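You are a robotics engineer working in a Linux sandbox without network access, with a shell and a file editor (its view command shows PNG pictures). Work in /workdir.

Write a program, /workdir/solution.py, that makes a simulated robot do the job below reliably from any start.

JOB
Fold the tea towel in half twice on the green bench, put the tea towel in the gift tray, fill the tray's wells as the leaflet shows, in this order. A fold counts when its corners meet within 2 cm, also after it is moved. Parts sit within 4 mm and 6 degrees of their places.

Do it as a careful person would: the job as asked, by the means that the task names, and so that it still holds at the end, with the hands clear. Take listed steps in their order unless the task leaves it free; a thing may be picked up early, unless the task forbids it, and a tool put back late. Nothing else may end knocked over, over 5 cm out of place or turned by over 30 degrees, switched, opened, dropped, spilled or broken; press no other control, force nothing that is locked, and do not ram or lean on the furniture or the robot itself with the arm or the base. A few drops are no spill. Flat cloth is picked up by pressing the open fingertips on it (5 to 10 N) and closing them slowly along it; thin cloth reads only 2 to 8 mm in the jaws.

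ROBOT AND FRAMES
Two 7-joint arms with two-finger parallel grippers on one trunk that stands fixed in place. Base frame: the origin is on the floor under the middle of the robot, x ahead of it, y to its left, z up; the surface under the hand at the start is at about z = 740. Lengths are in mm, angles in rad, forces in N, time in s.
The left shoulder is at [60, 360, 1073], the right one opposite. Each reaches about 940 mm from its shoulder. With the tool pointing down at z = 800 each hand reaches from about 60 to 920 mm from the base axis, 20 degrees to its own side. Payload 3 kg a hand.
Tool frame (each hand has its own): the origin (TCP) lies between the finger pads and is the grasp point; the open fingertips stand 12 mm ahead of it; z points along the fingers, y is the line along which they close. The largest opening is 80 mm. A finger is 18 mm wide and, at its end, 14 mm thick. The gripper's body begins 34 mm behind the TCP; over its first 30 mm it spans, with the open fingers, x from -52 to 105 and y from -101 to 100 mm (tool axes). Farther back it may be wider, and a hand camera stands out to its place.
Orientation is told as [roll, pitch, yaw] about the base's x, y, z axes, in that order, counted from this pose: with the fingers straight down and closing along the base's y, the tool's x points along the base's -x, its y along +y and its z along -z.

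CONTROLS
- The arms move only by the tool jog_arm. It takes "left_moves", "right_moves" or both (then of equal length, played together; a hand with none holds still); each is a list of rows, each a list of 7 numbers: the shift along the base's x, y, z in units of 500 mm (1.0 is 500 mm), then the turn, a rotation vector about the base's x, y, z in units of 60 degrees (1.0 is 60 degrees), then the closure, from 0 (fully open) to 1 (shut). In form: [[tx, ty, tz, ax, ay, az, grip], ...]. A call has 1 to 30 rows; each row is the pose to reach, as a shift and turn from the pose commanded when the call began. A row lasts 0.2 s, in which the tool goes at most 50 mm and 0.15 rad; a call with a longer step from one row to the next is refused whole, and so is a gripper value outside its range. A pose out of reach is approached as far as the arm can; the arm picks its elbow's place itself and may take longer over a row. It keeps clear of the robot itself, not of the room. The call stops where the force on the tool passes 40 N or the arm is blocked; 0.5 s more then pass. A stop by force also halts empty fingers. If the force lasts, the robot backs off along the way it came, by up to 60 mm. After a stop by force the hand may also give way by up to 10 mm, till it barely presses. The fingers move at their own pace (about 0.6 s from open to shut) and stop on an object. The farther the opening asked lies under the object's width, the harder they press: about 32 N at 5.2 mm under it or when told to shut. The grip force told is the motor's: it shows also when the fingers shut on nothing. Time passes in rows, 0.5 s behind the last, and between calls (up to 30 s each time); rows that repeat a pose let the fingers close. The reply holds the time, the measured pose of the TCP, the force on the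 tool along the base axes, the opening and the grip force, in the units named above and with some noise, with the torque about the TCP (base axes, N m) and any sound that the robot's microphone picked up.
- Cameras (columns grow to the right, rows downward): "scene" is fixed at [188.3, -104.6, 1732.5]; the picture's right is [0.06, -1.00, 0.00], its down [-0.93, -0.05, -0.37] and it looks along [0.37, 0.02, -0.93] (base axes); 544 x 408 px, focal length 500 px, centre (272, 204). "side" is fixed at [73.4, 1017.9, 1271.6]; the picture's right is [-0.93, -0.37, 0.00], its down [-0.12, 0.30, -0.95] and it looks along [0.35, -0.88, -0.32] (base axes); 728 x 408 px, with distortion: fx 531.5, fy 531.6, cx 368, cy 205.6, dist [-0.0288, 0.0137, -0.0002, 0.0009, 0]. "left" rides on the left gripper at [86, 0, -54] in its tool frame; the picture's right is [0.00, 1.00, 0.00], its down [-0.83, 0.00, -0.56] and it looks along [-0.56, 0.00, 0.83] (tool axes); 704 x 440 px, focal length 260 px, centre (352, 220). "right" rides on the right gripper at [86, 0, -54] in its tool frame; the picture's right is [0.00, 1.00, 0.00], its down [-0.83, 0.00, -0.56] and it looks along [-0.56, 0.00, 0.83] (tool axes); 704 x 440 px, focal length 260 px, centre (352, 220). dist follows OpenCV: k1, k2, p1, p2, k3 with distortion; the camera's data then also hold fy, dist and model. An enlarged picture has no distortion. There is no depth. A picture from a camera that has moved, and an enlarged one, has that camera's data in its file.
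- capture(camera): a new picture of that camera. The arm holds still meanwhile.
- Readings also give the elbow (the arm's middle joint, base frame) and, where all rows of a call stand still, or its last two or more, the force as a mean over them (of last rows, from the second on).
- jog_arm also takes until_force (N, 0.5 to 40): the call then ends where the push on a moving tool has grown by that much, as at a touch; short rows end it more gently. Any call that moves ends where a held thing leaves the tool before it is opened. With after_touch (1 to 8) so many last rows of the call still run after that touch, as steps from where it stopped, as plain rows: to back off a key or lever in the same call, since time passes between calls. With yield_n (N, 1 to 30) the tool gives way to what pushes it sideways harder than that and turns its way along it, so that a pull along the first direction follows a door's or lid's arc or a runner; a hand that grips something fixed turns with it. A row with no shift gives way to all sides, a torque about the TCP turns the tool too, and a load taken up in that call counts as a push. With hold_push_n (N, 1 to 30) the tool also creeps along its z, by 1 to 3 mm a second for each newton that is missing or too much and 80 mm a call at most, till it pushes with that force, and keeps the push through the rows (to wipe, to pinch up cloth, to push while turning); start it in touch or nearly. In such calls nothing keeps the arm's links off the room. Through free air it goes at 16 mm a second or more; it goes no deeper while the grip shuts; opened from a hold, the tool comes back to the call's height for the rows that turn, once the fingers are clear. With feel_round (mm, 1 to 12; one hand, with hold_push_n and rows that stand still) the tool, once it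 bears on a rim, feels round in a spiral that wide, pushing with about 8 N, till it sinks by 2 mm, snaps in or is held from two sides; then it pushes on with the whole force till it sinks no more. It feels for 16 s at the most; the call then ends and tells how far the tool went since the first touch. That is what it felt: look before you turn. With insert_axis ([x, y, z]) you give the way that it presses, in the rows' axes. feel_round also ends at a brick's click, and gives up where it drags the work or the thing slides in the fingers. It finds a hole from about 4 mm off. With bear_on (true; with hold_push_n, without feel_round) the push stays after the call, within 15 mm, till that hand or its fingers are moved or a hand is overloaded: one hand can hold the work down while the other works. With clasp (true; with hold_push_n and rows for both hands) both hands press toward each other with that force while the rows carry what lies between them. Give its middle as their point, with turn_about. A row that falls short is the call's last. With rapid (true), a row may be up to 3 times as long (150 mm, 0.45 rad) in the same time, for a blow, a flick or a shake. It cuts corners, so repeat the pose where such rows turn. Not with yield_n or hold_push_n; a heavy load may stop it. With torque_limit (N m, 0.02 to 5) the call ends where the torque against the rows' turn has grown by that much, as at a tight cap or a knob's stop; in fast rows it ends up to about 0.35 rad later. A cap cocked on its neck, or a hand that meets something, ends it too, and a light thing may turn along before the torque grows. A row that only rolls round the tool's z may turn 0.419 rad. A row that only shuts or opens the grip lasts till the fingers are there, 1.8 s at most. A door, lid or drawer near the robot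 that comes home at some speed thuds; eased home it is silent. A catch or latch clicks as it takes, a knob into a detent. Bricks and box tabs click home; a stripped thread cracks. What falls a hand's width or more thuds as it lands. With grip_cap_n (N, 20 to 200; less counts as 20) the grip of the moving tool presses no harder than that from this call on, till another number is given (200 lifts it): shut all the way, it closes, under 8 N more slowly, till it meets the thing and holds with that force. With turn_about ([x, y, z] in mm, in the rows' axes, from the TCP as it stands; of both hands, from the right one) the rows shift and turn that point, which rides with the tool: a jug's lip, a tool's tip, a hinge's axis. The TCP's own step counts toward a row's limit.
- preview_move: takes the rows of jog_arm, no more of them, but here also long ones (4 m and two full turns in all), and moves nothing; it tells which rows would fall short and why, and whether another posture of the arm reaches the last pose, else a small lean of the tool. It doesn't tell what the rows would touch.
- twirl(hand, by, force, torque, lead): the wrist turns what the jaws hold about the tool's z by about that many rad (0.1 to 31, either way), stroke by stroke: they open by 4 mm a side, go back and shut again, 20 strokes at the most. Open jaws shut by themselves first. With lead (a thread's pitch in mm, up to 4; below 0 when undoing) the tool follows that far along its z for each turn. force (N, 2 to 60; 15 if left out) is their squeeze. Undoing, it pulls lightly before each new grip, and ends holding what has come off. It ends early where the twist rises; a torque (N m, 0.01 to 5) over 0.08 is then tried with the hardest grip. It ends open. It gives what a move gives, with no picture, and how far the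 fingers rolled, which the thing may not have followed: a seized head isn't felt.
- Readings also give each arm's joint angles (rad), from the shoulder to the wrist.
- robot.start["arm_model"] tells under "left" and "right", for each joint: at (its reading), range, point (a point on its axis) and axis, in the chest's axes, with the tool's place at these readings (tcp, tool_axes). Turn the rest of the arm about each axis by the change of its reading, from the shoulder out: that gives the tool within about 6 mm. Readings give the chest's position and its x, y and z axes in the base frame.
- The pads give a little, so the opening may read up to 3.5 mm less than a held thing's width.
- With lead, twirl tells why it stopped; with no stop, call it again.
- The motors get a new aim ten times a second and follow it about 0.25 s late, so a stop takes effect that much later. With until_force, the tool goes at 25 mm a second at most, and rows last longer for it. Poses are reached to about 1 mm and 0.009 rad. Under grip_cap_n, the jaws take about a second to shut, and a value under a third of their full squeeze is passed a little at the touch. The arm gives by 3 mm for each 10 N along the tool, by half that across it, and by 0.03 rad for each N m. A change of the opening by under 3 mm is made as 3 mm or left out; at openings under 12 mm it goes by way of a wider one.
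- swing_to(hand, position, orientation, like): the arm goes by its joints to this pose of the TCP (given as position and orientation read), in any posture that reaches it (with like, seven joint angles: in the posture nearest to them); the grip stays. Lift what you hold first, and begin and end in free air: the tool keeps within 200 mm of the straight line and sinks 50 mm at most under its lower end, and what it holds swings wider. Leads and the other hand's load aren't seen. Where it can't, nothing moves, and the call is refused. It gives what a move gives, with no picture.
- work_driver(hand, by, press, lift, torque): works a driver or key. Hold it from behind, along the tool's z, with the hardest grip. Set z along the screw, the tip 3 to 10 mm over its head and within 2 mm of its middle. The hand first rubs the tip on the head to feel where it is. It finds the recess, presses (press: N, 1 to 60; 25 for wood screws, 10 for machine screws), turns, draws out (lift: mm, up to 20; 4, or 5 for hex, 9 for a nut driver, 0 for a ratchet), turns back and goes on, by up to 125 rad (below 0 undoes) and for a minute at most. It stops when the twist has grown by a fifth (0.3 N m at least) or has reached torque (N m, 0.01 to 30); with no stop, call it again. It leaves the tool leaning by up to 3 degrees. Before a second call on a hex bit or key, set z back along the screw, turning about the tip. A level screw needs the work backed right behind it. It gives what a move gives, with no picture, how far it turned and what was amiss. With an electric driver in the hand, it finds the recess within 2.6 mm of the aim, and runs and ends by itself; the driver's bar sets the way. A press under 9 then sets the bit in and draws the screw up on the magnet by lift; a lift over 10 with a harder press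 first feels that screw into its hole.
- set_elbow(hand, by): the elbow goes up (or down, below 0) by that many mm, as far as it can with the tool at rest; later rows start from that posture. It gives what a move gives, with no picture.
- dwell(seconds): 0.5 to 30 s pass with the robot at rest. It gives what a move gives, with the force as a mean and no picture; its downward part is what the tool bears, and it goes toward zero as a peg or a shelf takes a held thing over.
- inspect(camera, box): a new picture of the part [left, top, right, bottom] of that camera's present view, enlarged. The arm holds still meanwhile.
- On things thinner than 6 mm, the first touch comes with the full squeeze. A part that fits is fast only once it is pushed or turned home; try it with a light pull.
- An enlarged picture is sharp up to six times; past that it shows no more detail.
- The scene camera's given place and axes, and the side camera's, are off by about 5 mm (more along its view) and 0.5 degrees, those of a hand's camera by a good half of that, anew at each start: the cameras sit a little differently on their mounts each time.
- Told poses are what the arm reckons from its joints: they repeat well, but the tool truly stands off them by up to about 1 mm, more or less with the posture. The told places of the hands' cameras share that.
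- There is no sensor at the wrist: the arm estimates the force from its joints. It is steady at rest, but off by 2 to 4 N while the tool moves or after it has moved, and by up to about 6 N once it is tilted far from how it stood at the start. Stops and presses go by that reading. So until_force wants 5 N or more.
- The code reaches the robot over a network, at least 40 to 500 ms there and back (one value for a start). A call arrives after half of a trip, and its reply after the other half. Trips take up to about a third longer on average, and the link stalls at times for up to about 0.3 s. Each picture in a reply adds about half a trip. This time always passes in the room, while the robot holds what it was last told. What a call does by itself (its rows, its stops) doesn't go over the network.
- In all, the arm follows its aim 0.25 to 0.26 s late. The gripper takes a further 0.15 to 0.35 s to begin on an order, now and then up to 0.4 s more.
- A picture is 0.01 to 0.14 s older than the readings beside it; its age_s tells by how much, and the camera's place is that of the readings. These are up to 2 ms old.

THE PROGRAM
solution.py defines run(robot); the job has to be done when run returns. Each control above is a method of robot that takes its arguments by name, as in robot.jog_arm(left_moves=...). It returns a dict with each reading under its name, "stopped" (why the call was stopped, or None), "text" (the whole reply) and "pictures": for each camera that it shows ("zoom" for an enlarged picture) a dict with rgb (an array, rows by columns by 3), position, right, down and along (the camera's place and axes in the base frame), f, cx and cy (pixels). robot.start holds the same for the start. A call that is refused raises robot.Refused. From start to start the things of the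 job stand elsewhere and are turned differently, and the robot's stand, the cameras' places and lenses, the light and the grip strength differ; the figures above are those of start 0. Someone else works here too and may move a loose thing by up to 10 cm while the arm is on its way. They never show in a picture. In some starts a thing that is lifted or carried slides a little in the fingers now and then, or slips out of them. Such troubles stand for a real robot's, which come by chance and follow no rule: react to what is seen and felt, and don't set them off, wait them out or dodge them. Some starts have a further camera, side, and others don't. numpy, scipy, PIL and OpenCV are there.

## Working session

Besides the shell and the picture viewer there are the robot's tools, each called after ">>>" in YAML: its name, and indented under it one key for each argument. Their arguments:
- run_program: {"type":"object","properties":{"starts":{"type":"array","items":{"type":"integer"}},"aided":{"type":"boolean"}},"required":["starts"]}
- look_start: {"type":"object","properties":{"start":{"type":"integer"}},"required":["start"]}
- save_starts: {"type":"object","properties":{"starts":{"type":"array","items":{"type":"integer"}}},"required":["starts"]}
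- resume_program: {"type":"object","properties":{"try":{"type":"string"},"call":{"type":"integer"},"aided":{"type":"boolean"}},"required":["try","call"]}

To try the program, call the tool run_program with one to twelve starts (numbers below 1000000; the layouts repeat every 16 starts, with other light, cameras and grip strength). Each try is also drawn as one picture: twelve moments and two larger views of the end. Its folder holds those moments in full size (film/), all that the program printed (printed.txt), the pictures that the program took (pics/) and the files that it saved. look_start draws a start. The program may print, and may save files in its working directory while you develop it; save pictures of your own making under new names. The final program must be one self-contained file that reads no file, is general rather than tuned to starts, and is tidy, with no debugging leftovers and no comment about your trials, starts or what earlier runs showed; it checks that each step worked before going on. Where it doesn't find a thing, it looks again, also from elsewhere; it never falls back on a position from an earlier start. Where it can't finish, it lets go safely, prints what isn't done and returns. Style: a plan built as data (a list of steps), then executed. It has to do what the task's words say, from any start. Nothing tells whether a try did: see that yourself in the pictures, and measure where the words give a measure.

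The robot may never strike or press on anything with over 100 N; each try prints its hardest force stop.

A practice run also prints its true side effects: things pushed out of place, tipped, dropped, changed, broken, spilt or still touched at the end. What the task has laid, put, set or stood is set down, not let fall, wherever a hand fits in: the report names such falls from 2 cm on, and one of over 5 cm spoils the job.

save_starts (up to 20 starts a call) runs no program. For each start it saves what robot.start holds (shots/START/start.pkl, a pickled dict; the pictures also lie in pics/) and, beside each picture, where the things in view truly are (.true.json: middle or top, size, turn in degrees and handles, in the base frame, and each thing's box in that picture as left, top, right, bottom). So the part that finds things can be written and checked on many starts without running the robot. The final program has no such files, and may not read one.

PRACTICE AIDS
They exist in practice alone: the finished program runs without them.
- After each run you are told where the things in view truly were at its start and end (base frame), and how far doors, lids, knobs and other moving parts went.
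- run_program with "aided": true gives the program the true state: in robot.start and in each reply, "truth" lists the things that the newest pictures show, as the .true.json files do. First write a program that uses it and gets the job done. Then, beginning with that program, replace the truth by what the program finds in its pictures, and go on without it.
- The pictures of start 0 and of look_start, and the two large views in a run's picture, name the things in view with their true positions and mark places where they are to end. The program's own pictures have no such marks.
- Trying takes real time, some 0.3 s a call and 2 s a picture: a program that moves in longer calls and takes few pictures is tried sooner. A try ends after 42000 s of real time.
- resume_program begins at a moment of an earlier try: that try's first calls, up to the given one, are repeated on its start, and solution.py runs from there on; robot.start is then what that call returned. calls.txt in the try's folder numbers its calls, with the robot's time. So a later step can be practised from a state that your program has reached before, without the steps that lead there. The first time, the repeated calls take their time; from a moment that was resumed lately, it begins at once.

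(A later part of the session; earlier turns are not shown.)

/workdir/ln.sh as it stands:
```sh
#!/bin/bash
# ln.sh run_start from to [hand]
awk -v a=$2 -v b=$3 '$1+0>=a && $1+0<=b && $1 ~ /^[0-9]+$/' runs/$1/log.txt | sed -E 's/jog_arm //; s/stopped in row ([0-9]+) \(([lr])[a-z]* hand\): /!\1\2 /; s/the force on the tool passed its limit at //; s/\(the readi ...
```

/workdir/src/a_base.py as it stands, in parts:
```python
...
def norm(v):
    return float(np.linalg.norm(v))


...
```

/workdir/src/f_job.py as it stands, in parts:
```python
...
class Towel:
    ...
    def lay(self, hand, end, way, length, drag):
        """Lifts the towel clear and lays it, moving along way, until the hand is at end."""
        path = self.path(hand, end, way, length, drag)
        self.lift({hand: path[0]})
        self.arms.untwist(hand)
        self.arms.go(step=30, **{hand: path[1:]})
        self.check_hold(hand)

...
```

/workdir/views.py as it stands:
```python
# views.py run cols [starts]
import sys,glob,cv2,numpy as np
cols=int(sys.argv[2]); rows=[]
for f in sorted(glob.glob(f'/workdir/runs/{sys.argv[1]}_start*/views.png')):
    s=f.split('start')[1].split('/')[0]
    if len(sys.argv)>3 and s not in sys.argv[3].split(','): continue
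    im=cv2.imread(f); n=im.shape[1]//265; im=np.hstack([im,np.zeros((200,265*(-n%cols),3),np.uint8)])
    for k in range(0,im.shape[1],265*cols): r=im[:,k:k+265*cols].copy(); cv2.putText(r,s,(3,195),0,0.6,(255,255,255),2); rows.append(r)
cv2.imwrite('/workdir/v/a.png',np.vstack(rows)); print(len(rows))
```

```bash
cd /workdir && W=330 ./ln.sh 107_start60 337 343 r; echo; ./ln.sh 107_start61 339 350 r; echo; ./ln.sh 107_start63 512 517 r; echo; W=260 ./ln.sh 107_start67 256 264 r
```

```text
337 fill_well>seat>lower t=742  | r [483 -384 828] F[1 -1 -2] w42.2 J2.9,-0.2,-2.9,0.3,-0.2 REACH right hand out of reach, approached as far as the arm can: row 6 (row 6: joint 1, 3 at its end (1 is at the shoulder); short by 5.0 mm and 0.017 rad)
338 fill_well>seat>lower t=746 !8r touch| r [483 -382 802] F[1 -1 2] w42.2 J2.6,-0.4,-2.4,1.2,-1.1
339 seat>release>set_jaws t=747  | r [483 -382 802] F[0 -2 -1] w65.3 J2.6,-0.4,-2.4,1.2,-1.1
340 fill_well>seat>release t=748  | r [483 -382 873] F[0 0 -1] w65.3 J2.3,-0.4,-2.1,2.1,-2.0
341 take_stock>survey>travel t=750  | r [483 -382 873] F[0 0 -1] w65.3 J2.3,-0.4,-2.1,2.1,-2.0
342 take_stock>survey>travel t=751  | r [484 -382 978] F[-1 -1 -1] w79.9 J1.9,-0.1,-1.8,2.9,-2.8 REACH right hand out of reach, approached as far as the arm can: row 3 (row 3: joint 5, 6 at its end (1 is at the shoulder); short by 23.0 mm and 0.017 rad)
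343 let_go>rest>travel t=753  | r [484 -383 978] F[-1 -1 -1] w79.9 J1.9,-0.1,-1.8,2.9,-2.8

339 fill_well>seat>bring t=812  | r [392 -619 831] F[-0 -1 0] w64.9 J1.4,-0.3,-2.2,-0.2,-0.7
340 fill_well>seat>bring t=814  | r [392 -620 798] F[-1 -2 -1] w64.9 J1.7,-0.4,-2.5,-0.2,-0.7
341 seat>bring>set_jaws t=816  | r [393 -619 798] F[-1 -1 -1] w42.5 J1.7,-0.4,-2.5,-0.2,-0.7
342 fill_well>seat>bring t=820  | r [534 -433 846] F[0 -2 -0] w41.8 J2.6,-0.2,-2.8,-0.1,-0.2
343 fill_well>seat>lower t=822 !6r touch| r [534 -433 830] F[0 1 0] w41.8 J2.6,-0.3,-2.9,-0.6,0.2
344 fill_well>seat>lower t=823 !3r touch| r [535 -434 830] F[-2 -0 1] w41.8 J2.5,-0.3,-2.8,-0.7,0.3
345 fill_well>seat t=839 !3r it sank and bears again, or is held from two sides| r [533 -431 821] F[1 -1 1] w41.8 J2.5,-0.4,-2.8,-1.0,0.7
346 let_go>put_back t=843  | r [393 -620 818] F[-1 -1 -1] w41.8 J1.4,-0.4,-2.4,-0.9,-0.2
347 let_go>put_back>lower t=845 !5r touch| r [393 -620 806] F[-0 -2 -2] w41.8 J1.6,-0.4,-2.5,-0.9,-0.1
348 let_go>put_back>lower t=846 !2r touch| r [393 -620 806] F[-2 -2 -2] w41.8 J1.6,-0.4,-2.5,-0.9,-0.1
349 put_back>release>set_jaws t=847  | r [393 -620 806] F[-2 -2 -1] w64.9 J1.6,-0.4,-2.5,-0.9,-0.1
350 let_go>put_back>release t=849  | r [392 -619 875] F[-0 -2 -1] w64.9 J0.8,-0.4,-1.7,-0.7,-0.3

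512 capture fill_well>seat>pinpoint
513 bring>pinpoint>travel t=1194  | r [692 -460 891] F[-2 -1 -1] w71.0 J-0.1,0.5,-0.1,0.0,-0.2
514 capture seat>bring>pinpoint
515 fill_well>seat>bring t=1196  | r [692 -463 822] F[-3 -1 -0] w71.0 J-0.1,0.6,-0.1,0.1,-0.2
516 fill_well>seat>bring t=1198  | r [692 -462 791] F[-2 -2 -1] w71.0 J-0.1,0.7,-0.1,0.1,-0.2
517 seat>bring>set_jaws t=1200  | r [692 -462 791] F[-2 -2 -1] w0.0 J-0.1,0.7,-0.1,0.1,-0.2

256 take_tips>pinch>take_hold t=683  | r [420 -330 1080] F[2 -1 1] w79.9 J0.4,-0.6,-0.3,-0.2,0.3
257 draw_diagonal>lay>lift t=688  | r [420 -330 1080] F[1 -1 0] w79.9 J0.4,-0.6,-0.3,-0.2,0.3
258 open_out>draw_diagonal>lay t=694  | r [420 -330 1080] F[1 -1 1] w79.9 J0.4,-0.6,-0.3,-0.2,0.3
259 open_out>draw_diagonal>travel t=698  | r [620 31 986] F[0 0 2] w79.9 J0.7,0.5,-0.1,0.1,-0.2
260 capture open_out>draw_diagonal>outline
261 take_tips>close_look>travel t=703  | r [647 280 886] F[2 -1 2] w79.9 J0.8,1.1,0.1,-0.1,-1.1
262 capture take_tips>close_look>outline
263 take_tips>pinch>travel t=709  | r [648 279 886] F[2 -1 2] w72.0 J0.2,1.5,1.3,-1.4,0.4 REACH right hand out of reach, approached as far as the arm can: row 12 (row 12: the arm would meet the other arm; short by 0.0 mm and 0.122 rad)
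264 spread>put_down>let_go t=710  | r [647 280 886] F[2 -1 2] w72.0 J0.2,1.5,1.3,-1.4,0.4
```

```bash
cd /workdir && python views.py 107 7 69,70 >/dev/null
```

```text
(no output)
```

View /workdir/v/a.png

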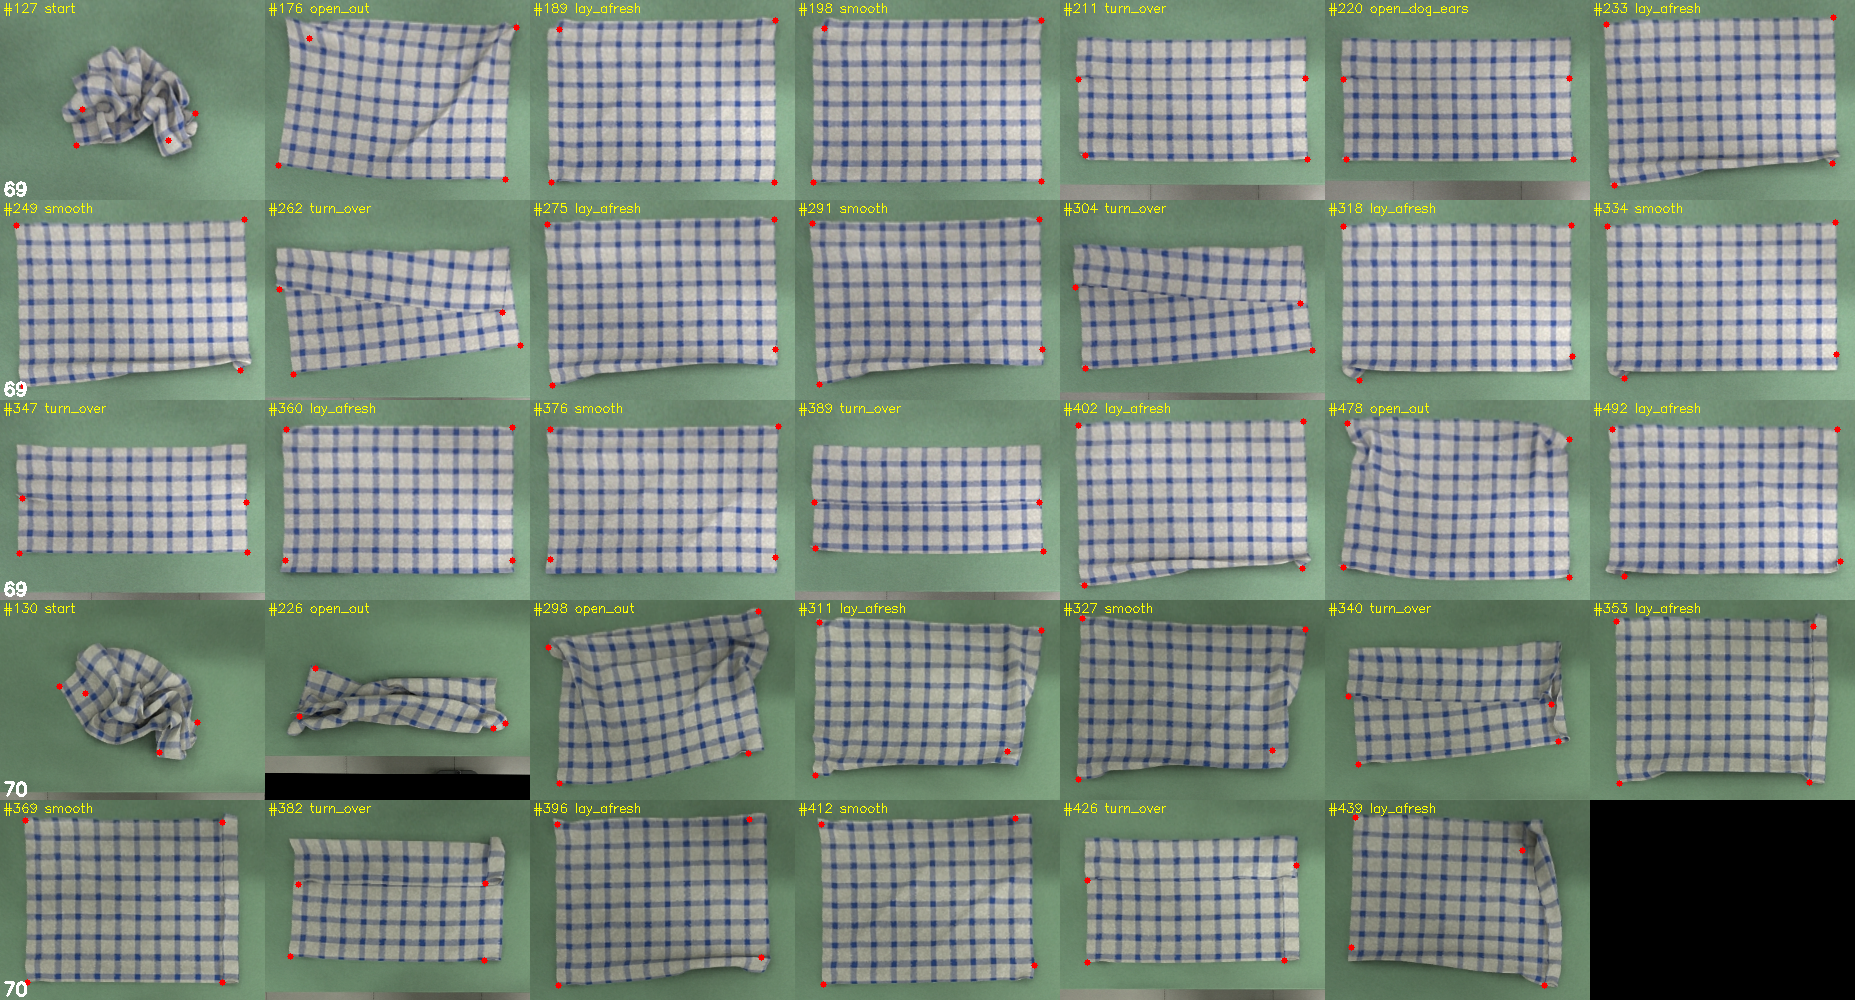

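```bash
cd /workdir && cat > lay.py <<'EOF'
# lay.py run [starts]: per layer (L1..L4) distance of the corner from the hem-end hand through fold 2, offsets in the transfer
import sys,re,glob,numpy as np
for d in sorted(glob.glob(f'runs/{sys.argv[1]}_start*')):
    s=d.split('start')[1]
    if len(sys.argv)>2 and s not in sys.argv[2:]: continue
    rows=[]; c=None
    for l in open(d+'/log.txt'):
        if l.startswith('      ['): c=np.array([x.split() for x in re.findall(r'\[([^]]*)\]',l)],float); rows[-1][3]=c
        elif l[0].isdigit():
            m=re.findall(r'\| [lr] \[([^]]*)\] F\[[^]]*\] w([0-9.]+)',l); rows.append([l.split()[0],l.split()[2] if len(l.split())>2 else '',[(np.array(a.split(),float),b) for a,b in m],c])
    out=''; order=None
    for n,name,h,c in rows:
        if not h: continue
        if name.startswith('fold_once>come_down'): right=set(np.argsort(c[:,1])[:2])
        if name.startswith('fold_again>come_down>follow'):
            i=np.argsort(c[:,1]); order=sorted(i[:2],key=lambda k:k in right)+sorted(i[2:],key=lambda k:k not in right); out+=f'\n{s} #{n}'; mode=2
        if name.startswith('put_in_tray>come_down>follow'): mode=3; out+=f'\n   T#{n} y{c[:,1].mean()-h[0][0][1]:.0f}'
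        if order is None: continue
        q=c[order]; f=lambda v:','.join(f'{x:.0f}' for x in v)
        if mode==2 and re.search('come_down>follow|pleat>press|fold_again>take_hold$|over_the_edge',name): out+=' | '+f(np.linalg.norm(q-h[1][0],axis=1))
        if mode==2 and 'draw_in>part' in name: out+=' => '+f(q[:,1]-q[3,1])+' x'+f(q[:,0]-q[3,0]); mode=0
        if mode==3 and re.search('come_down>follow|pleat>press|tray>take_hold$|put_in_tray>follow',name): out+=' | '+f(q[:,1]-q[3,1])+(f' w{h[0][1]},{h[1][1]}' if name.endswith('take_hold') else '')
        if mode==3 and 'part' in name: mode=0
    print(out.strip('\n'))
EOF
python lay.py 107 60 61 62 63 64 65 66 67
```

```text
60 #245 | 164,165,163,163 | 129,129,126,126 | 131,131,129,128 | 126,126,128,129 | 129,129,127,128 | 142,145,141,138 | 121,124,128,132 => -8,-5,-4,0 x1,4,1,0
   T#281 y126 | -8,-5,-4,0 | -3,-1,1,0 | -2,0,1,0 w6.0,3.8 | -2,-1,-2,0 | -2,-1,-2,0
61 #251 | 164,168,163,165 | 128,131,125,126 | 133,136,130,131 | 118,123,126,114 | 118,124,131,114 | 129,146,152,137 | 117,126,132,131 => -14,6,19,0 x12,24,22,0
   T#287 y136 | -14,6,19,0 | -11,10,22,0 | -8,13,21,0 w4.6,8.6 | 1,15,17,0 | 1,15,17,0
62 #374 | 167,164,168,160 | 132,131,132,125 | 133,131,134,125 | 128,127,129,122 | 130,131,132,121 | 143,146,151,132 | 121,124,128,116 => -1,4,13,0 x-1,4,6,0
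   T#410 y135 | -1,4,13,0 | 0,5,15,0 | 3,7,16,0 w4.9,8.7 | 25,15,15,0 | 25,15,15,0
63 #373 | 166,162,165,162 | 131,128,131,127 | 132,129,131,122 | 123,126,135,130 | 130,135,138,133 | 141,157,159,142 | 117,137,137,126 => -7,11,14,0 x-3,11,12,0
   T#409 y134 | -7,11,14,0 | -3,15,17,0 | -1,17,17,0 w8.4,8.4 | 35,16,15,0 | 35,16,15,0
64 #382 | 163,167,158,163 | 129,134,125,126 | 131,137,128,128 | 114,125,110,111 | 115,127,111,111 | 126,144,127,124 | 118,133,127,123 => -3,17,3,0 x-5,1,2,0
   T#430 y133 | -3,17,3,0 | 5,25,10,0 | 12,30,12,0 w4.1,3.4 | 31,39,12,0 | 30,38,11,0
65 #181 | 163,162,165,159 | 129,129,137,129 | 129,130,138,128 | 130,130,141,128 | 131,132,143,129 | 143,145,164,140 | 117,119,139,128 => -5,-4,21,0 x-3,-2,15,0
   T#217 y135 | -5,-4,21,0 | -7,-4,21,0 | -2,0,22,0 w7.5,7.5 | -1,0,20,0 | -1,0,20,0
66 #367 | 164,166,162,163 | 132,136,132,132 | 132,137,132,131 | 116,124,115,115 | 117,127,114,113 | 126,142,128,126 | 115,129,122,124 => -9,10,1,0 x-3,5,0,0
   T#404 y136 | -9,10,1,0 | -7,12,1,0 | -7,12,1,0 w7.8,7.8 | -1,15,1,0 | -1,15,1,0
67 #228 | 161,166,163,166 | 124,130,130,132 | 128,132,131,132 | 112,123,123,107 | 114,126,131,116 | 126,141,145,139 | 113,131,135,131 => -30,-9,7,0 x-26,-18,17,0
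```

```bash
cd /workdir && wc -l src/* exp/dbg.py exp/common.py exp/zig.py && cat src/a_base.py
```

```text
  225 src/a_base.py
  141 src/b_see.py
  115 src/c_parts.py
  117 src/d_cloth.py
   56 src/e_cell.py
  476 src/f_job.py
   53 src/g_fold.py
  218 src/h_pack.py
  116 src/i_plan.py
   30 exp/dbg.py
   72 exp/common.py
   79 exp/zig.py
 1698 total
"""Fold the tea towel twice, lay it in the gift tray and fill the tray's wells.

Lengths are in mm and angles in rad, in the base frame.  A pose is the vector
[x, y, z, yaw, lean_x, lean_y]: the hand is turned by yaw about the vertical
and its fingers then swing from straight down towards (lean_x, lean_y).
"""
import contextlib
import functools
import itertools
import math
from collections import Counter, namedtuple

import cv2
import numpy as np
from scipy import ndimage, optimize, signal, sparse
from scipy.sparse.csgraph import dijkstra
from scipy.spatial.transform import Rotation

HANDS = ('left', 'right')
SHOULDER = {'left': np.array([60.0, 360.0]), 'right': np.array([60.0, -360.0])}
BENCH = 740.0           # height of the bench top
TOUCH = BENCH + 13      # height of the TCP with the fingertips on the bench
REACH = 765.0           # from the shoulder, fingers straight down on the bench
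WRIST_TRAVEL = 2.65     # to either side of its middle
FINGERS_DOWN = np.diag([-1.0, 1.0, -1.0])


class Trouble(Exception):
    """A step did not have the effect that it should have."""


# ---------------------------------------------------------------- geometry

def vec(*values):
    return np.array(values, float)


def norm(v):
    return float(np.linalg.norm(v))


def unit(v):
    return np.asarray(v, float) / max(norm(v), 1e-9)


def heading(angle):
    return vec(math.cos(angle), math.sin(angle))


def angle_of(v):
    return math.atan2(v[1], v[0])


def across(v):
    return vec(-v[1], v[0])


def nearest_turn(angle, to, period=2 * math.pi):
    return angle + period * round((to - angle) / period)


def pose(xy, z, yaw=0.0, lean=(0.0, 0.0)):
    return vec(xy[0], xy[1], z, yaw, lean[0], lean[1])


def shifted(p, dx=0.0, dy=0.0, dz=0.0):
    return p + vec(dx, dy, dz, 0, 0, 0)


def at_height(p, z):
    return shifted(p, dz=z - p[2])


def tool_axes(p):
    turn = Rotation.from_rotvec([p[5], -p[4], 0]) * Rotation.from_rotvec([0, 0, p[3]])
    return turn.as_matrix() @ FINGERS_DOWN


def read_axes(orientation):
    return Rotation.from_euler('xyz', orientation).as_matrix() @ FINGERS_DOWN


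def reach_limits(z):
    """How near to and far from its shoulder a hand gets at this height, fingers straight down."""
    return (np.interp(z, [760, 830, 980, 1100], [250, 325, 325, 200]),
            np.interp(z, [900, 1100, 1250, 1350], [REACH, 735, 665, 595]))


def within_reach(hand, p):
    out = p[:2] - SHOULDER[hand]
    nearest, farthest = reach_limits(p[2])
    return nearest - 25 < norm(out) - 170 * p[4:] @ unit(out) < farthest + 5


def airborne(hand, xy, z, yaw=0.0, lean=(0.0, 0.0)):
    """A pose that leans further outwards or inwards as far as the arm needs to get there."""
    out = np.asarray(xy, float) - SHOULDER[hand]
    wrist = norm(out) - 200 * unit(out) @ lean
    more = np.clip((wrist - np.clip(wrist, *reach_limits(z))) / 200, -0.5, 0.7)
    most = np.interp(norm(out), [290, 560, 800], [0.05, 0.42, 1.2]) + max(0.0, z - 770) / 600
    return pose(xy, z, yaw, lean + unit(out) * min(more, most - unit(out) @ lean))


def raised(hand, p, z):
    return airborne(hand, p[:2], z, p[3], p[4:])


def easy_yaw(hand, xy):
    """The yaw that has the wrist in the middle of its travel."""
    return angle_of(np.asarray(xy)[:2] - SHOULDER[hand]) + (-0.785 if hand == 'left' else 0.785)


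# ---------------------------------------------------------------- the robot

def rows_for(change, step):
    """How many rows a change of pose takes."""
    return math.ceil(max(norm(change[:3]) / step, (abs(change[3]) + norm(change[4:])) / 0.14, 1) - 1e-6)


class Arms:
    """Moves the hands along poses and keeps their latest readings."""

    def __init__(self, robot):
        self.robot = robot
        self.reading = dict(robot.start)
        self.aim = {hand: pose((0, 0), 0) for hand in HANDS}
        self.aim = {hand: self.measured(hand) for hand in HANDS}
        self.opening = {hand: 80.0 if self.width(hand) > 40 else 0.0 for hand in HANDS}

    def width(self, hand):
        return float(self.reading[hand + '_width'])

    def holds(self, hand):
        return self.opening[hand] == 0 and self.width(hand) > 0.6

    def force(self, hand):
        return np.array(self.reading[hand + '_ft_force'], float)

    def measured(self, hand):
        axes = read_axes(self.reading[hand + '_orientation'])
        lean = unit(axes[:2, 2]) * math.acos(min(1.0, -axes[2, 2]))
        rest = Rotation.from_rotvec([-lean[1], lean[0], 0]).as_matrix() @ axes
        yaw = nearest_turn(angle_of(-rest[:2, 0]), self.aim[hand][3])
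        return vec(*self.reading[hand + '_position'], yaw, *lean)

    def jog(self, steps, **options):
        """One call: steps maps a hand to its rows, each a pose and an opening."""
        moves = {}
        for hand, rows in steps.items():
            start = self.aim[hand]
            back = tool_axes(start).T
            moves[hand + '_moves'] = [
                [*map(float, (p[:3] - start[:3]) / 500),
                 *map(float, Rotation.from_matrix(tool_axes(p) @ back).as_rotvec() / (math.pi / 3)),
                 float(np.clip(1 - opening / 80, 0, 1))]
                for p, opening in rows]
        reply = self.robot.jog_arm(**moves, **options)
        self.reading.update(reply)
        cut_short = reply['stopped'] or 'hold_push_n' in options or 'out of reach' in reply['text']
        for hand, rows in steps.items():
            self.aim[hand], self.opening[hand] = rows[-1][0].copy(), rows[-1][1]
            here = self.measured(hand)
            if 'hold_push_n' in options:
                self.aim[hand] = shifted(here, dz=-0.3 * max(0.0, self.force(hand)[2]))
            elif cut_short or norm(here[:3] - self.aim[hand][:3]) > 8:
                self.aim[hand] = here
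        return reply['stopped']

    def move(self, step=45.0, rest=0, opening=None, options=None, **ways):
        """Takes each named hand through its poses, together; tells what stopped them."""
        ways = {hand: [self.aim[hand], *np.atleast_2d(way)] for hand, way in ways.items()}
        rows = {hand: [] for hand in ways}
        for leg in range(1, len(next(iter(ways.values())))):
            spans = [way[leg] - way[leg - 1] for way in ways.values()]
            count = max(rows_for(span, step) for span in spans)
            for hand, span in zip(ways, spans):
                rows[hand] += [ways[hand][leg - 1] + span * (i + 1) / count for i in range(count)]
        for hand in rows:
            width = self.opening[hand] if opening is None else opening
            rows[hand] = [(p, width) for p in rows[hand] + rows[hand][-1:] * rest]
        while any(rows.values()):
            count = min(30, *(self.rows_in_one_call(hand, rows[hand]) for hand in rows))
            stopped = self.jog({hand: rows[hand][:count] for hand in rows}, **(options or {}))
            if stopped:
                return stopped
            rows = {hand: rows[hand][count:] for hand in rows}
            if any(left and rows_for(left[0][0] - self.aim[hand], 49) > 1 for hand, left in rows.items()):
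                return 'out of reach'
        return None

    def rows_in_one_call(self, hand, rows):
        turned = [abs(p[3] - self.aim[hand][3]) > 2.6 for p, _ in rows]
        return turned.index(True) if any(turned) else len(rows)

    def go(self, within=12.0, **how):
        """A move that has to arrive."""
        stopped = self.move(**how)
        for hand in HANDS:
            if hand in how:
                miss = norm(self.measured(hand)[:3] - np.atleast_2d(how[hand])[-1][:3])
                if miss > within:
                    raise Trouble(f'the {hand} hand stayed {miss:.0f} mm short: {stopped}')

    def rise(self, by, *hands):
        self.move(**{hand: raised(hand, self.aim[hand], self.aim[hand][2] + by) for hand in hands})

    def swing(self, hand, target):
        """Goes by the joints to a pose in free air, into the posture with the elbow straight up."""
        orientation = Rotation.from_matrix(tool_axes(target) @ FINGERS_DOWN).as_euler('xyz')
        mirror, bearing = -1 if hand == 'left' else 1, angle_of(target[:2] - SHOULDER[hand])
        with contextlib.suppress(self.robot.Refused):
            self.reading.update(self.robot.swing_to(
                hand=hand, position=target[:3].tolist(), orientation=orientation.tolist(),
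                like=[mirror * bearing, -0.2, 0, 2.2, 0, 1.1, float(mirror * (bearing - target[3]))]))
            self.aim[hand] = target.copy()
            self.aim[hand] = self.measured(hand)

    def untwist(self, *hands):
        """Brings back elbows that have wandered round to the side; the hands have to be in free air."""
        for hand in hands:
            if abs(self.reading[hand + '_joint angles'][2]) > 0.6:
                self.swing(hand, self.aim[hand])

    def set_jaws(self, opening, *hands, **options):
        self.jog({hand: [(self.aim[hand], opening)] for hand in hands}, **options)
```

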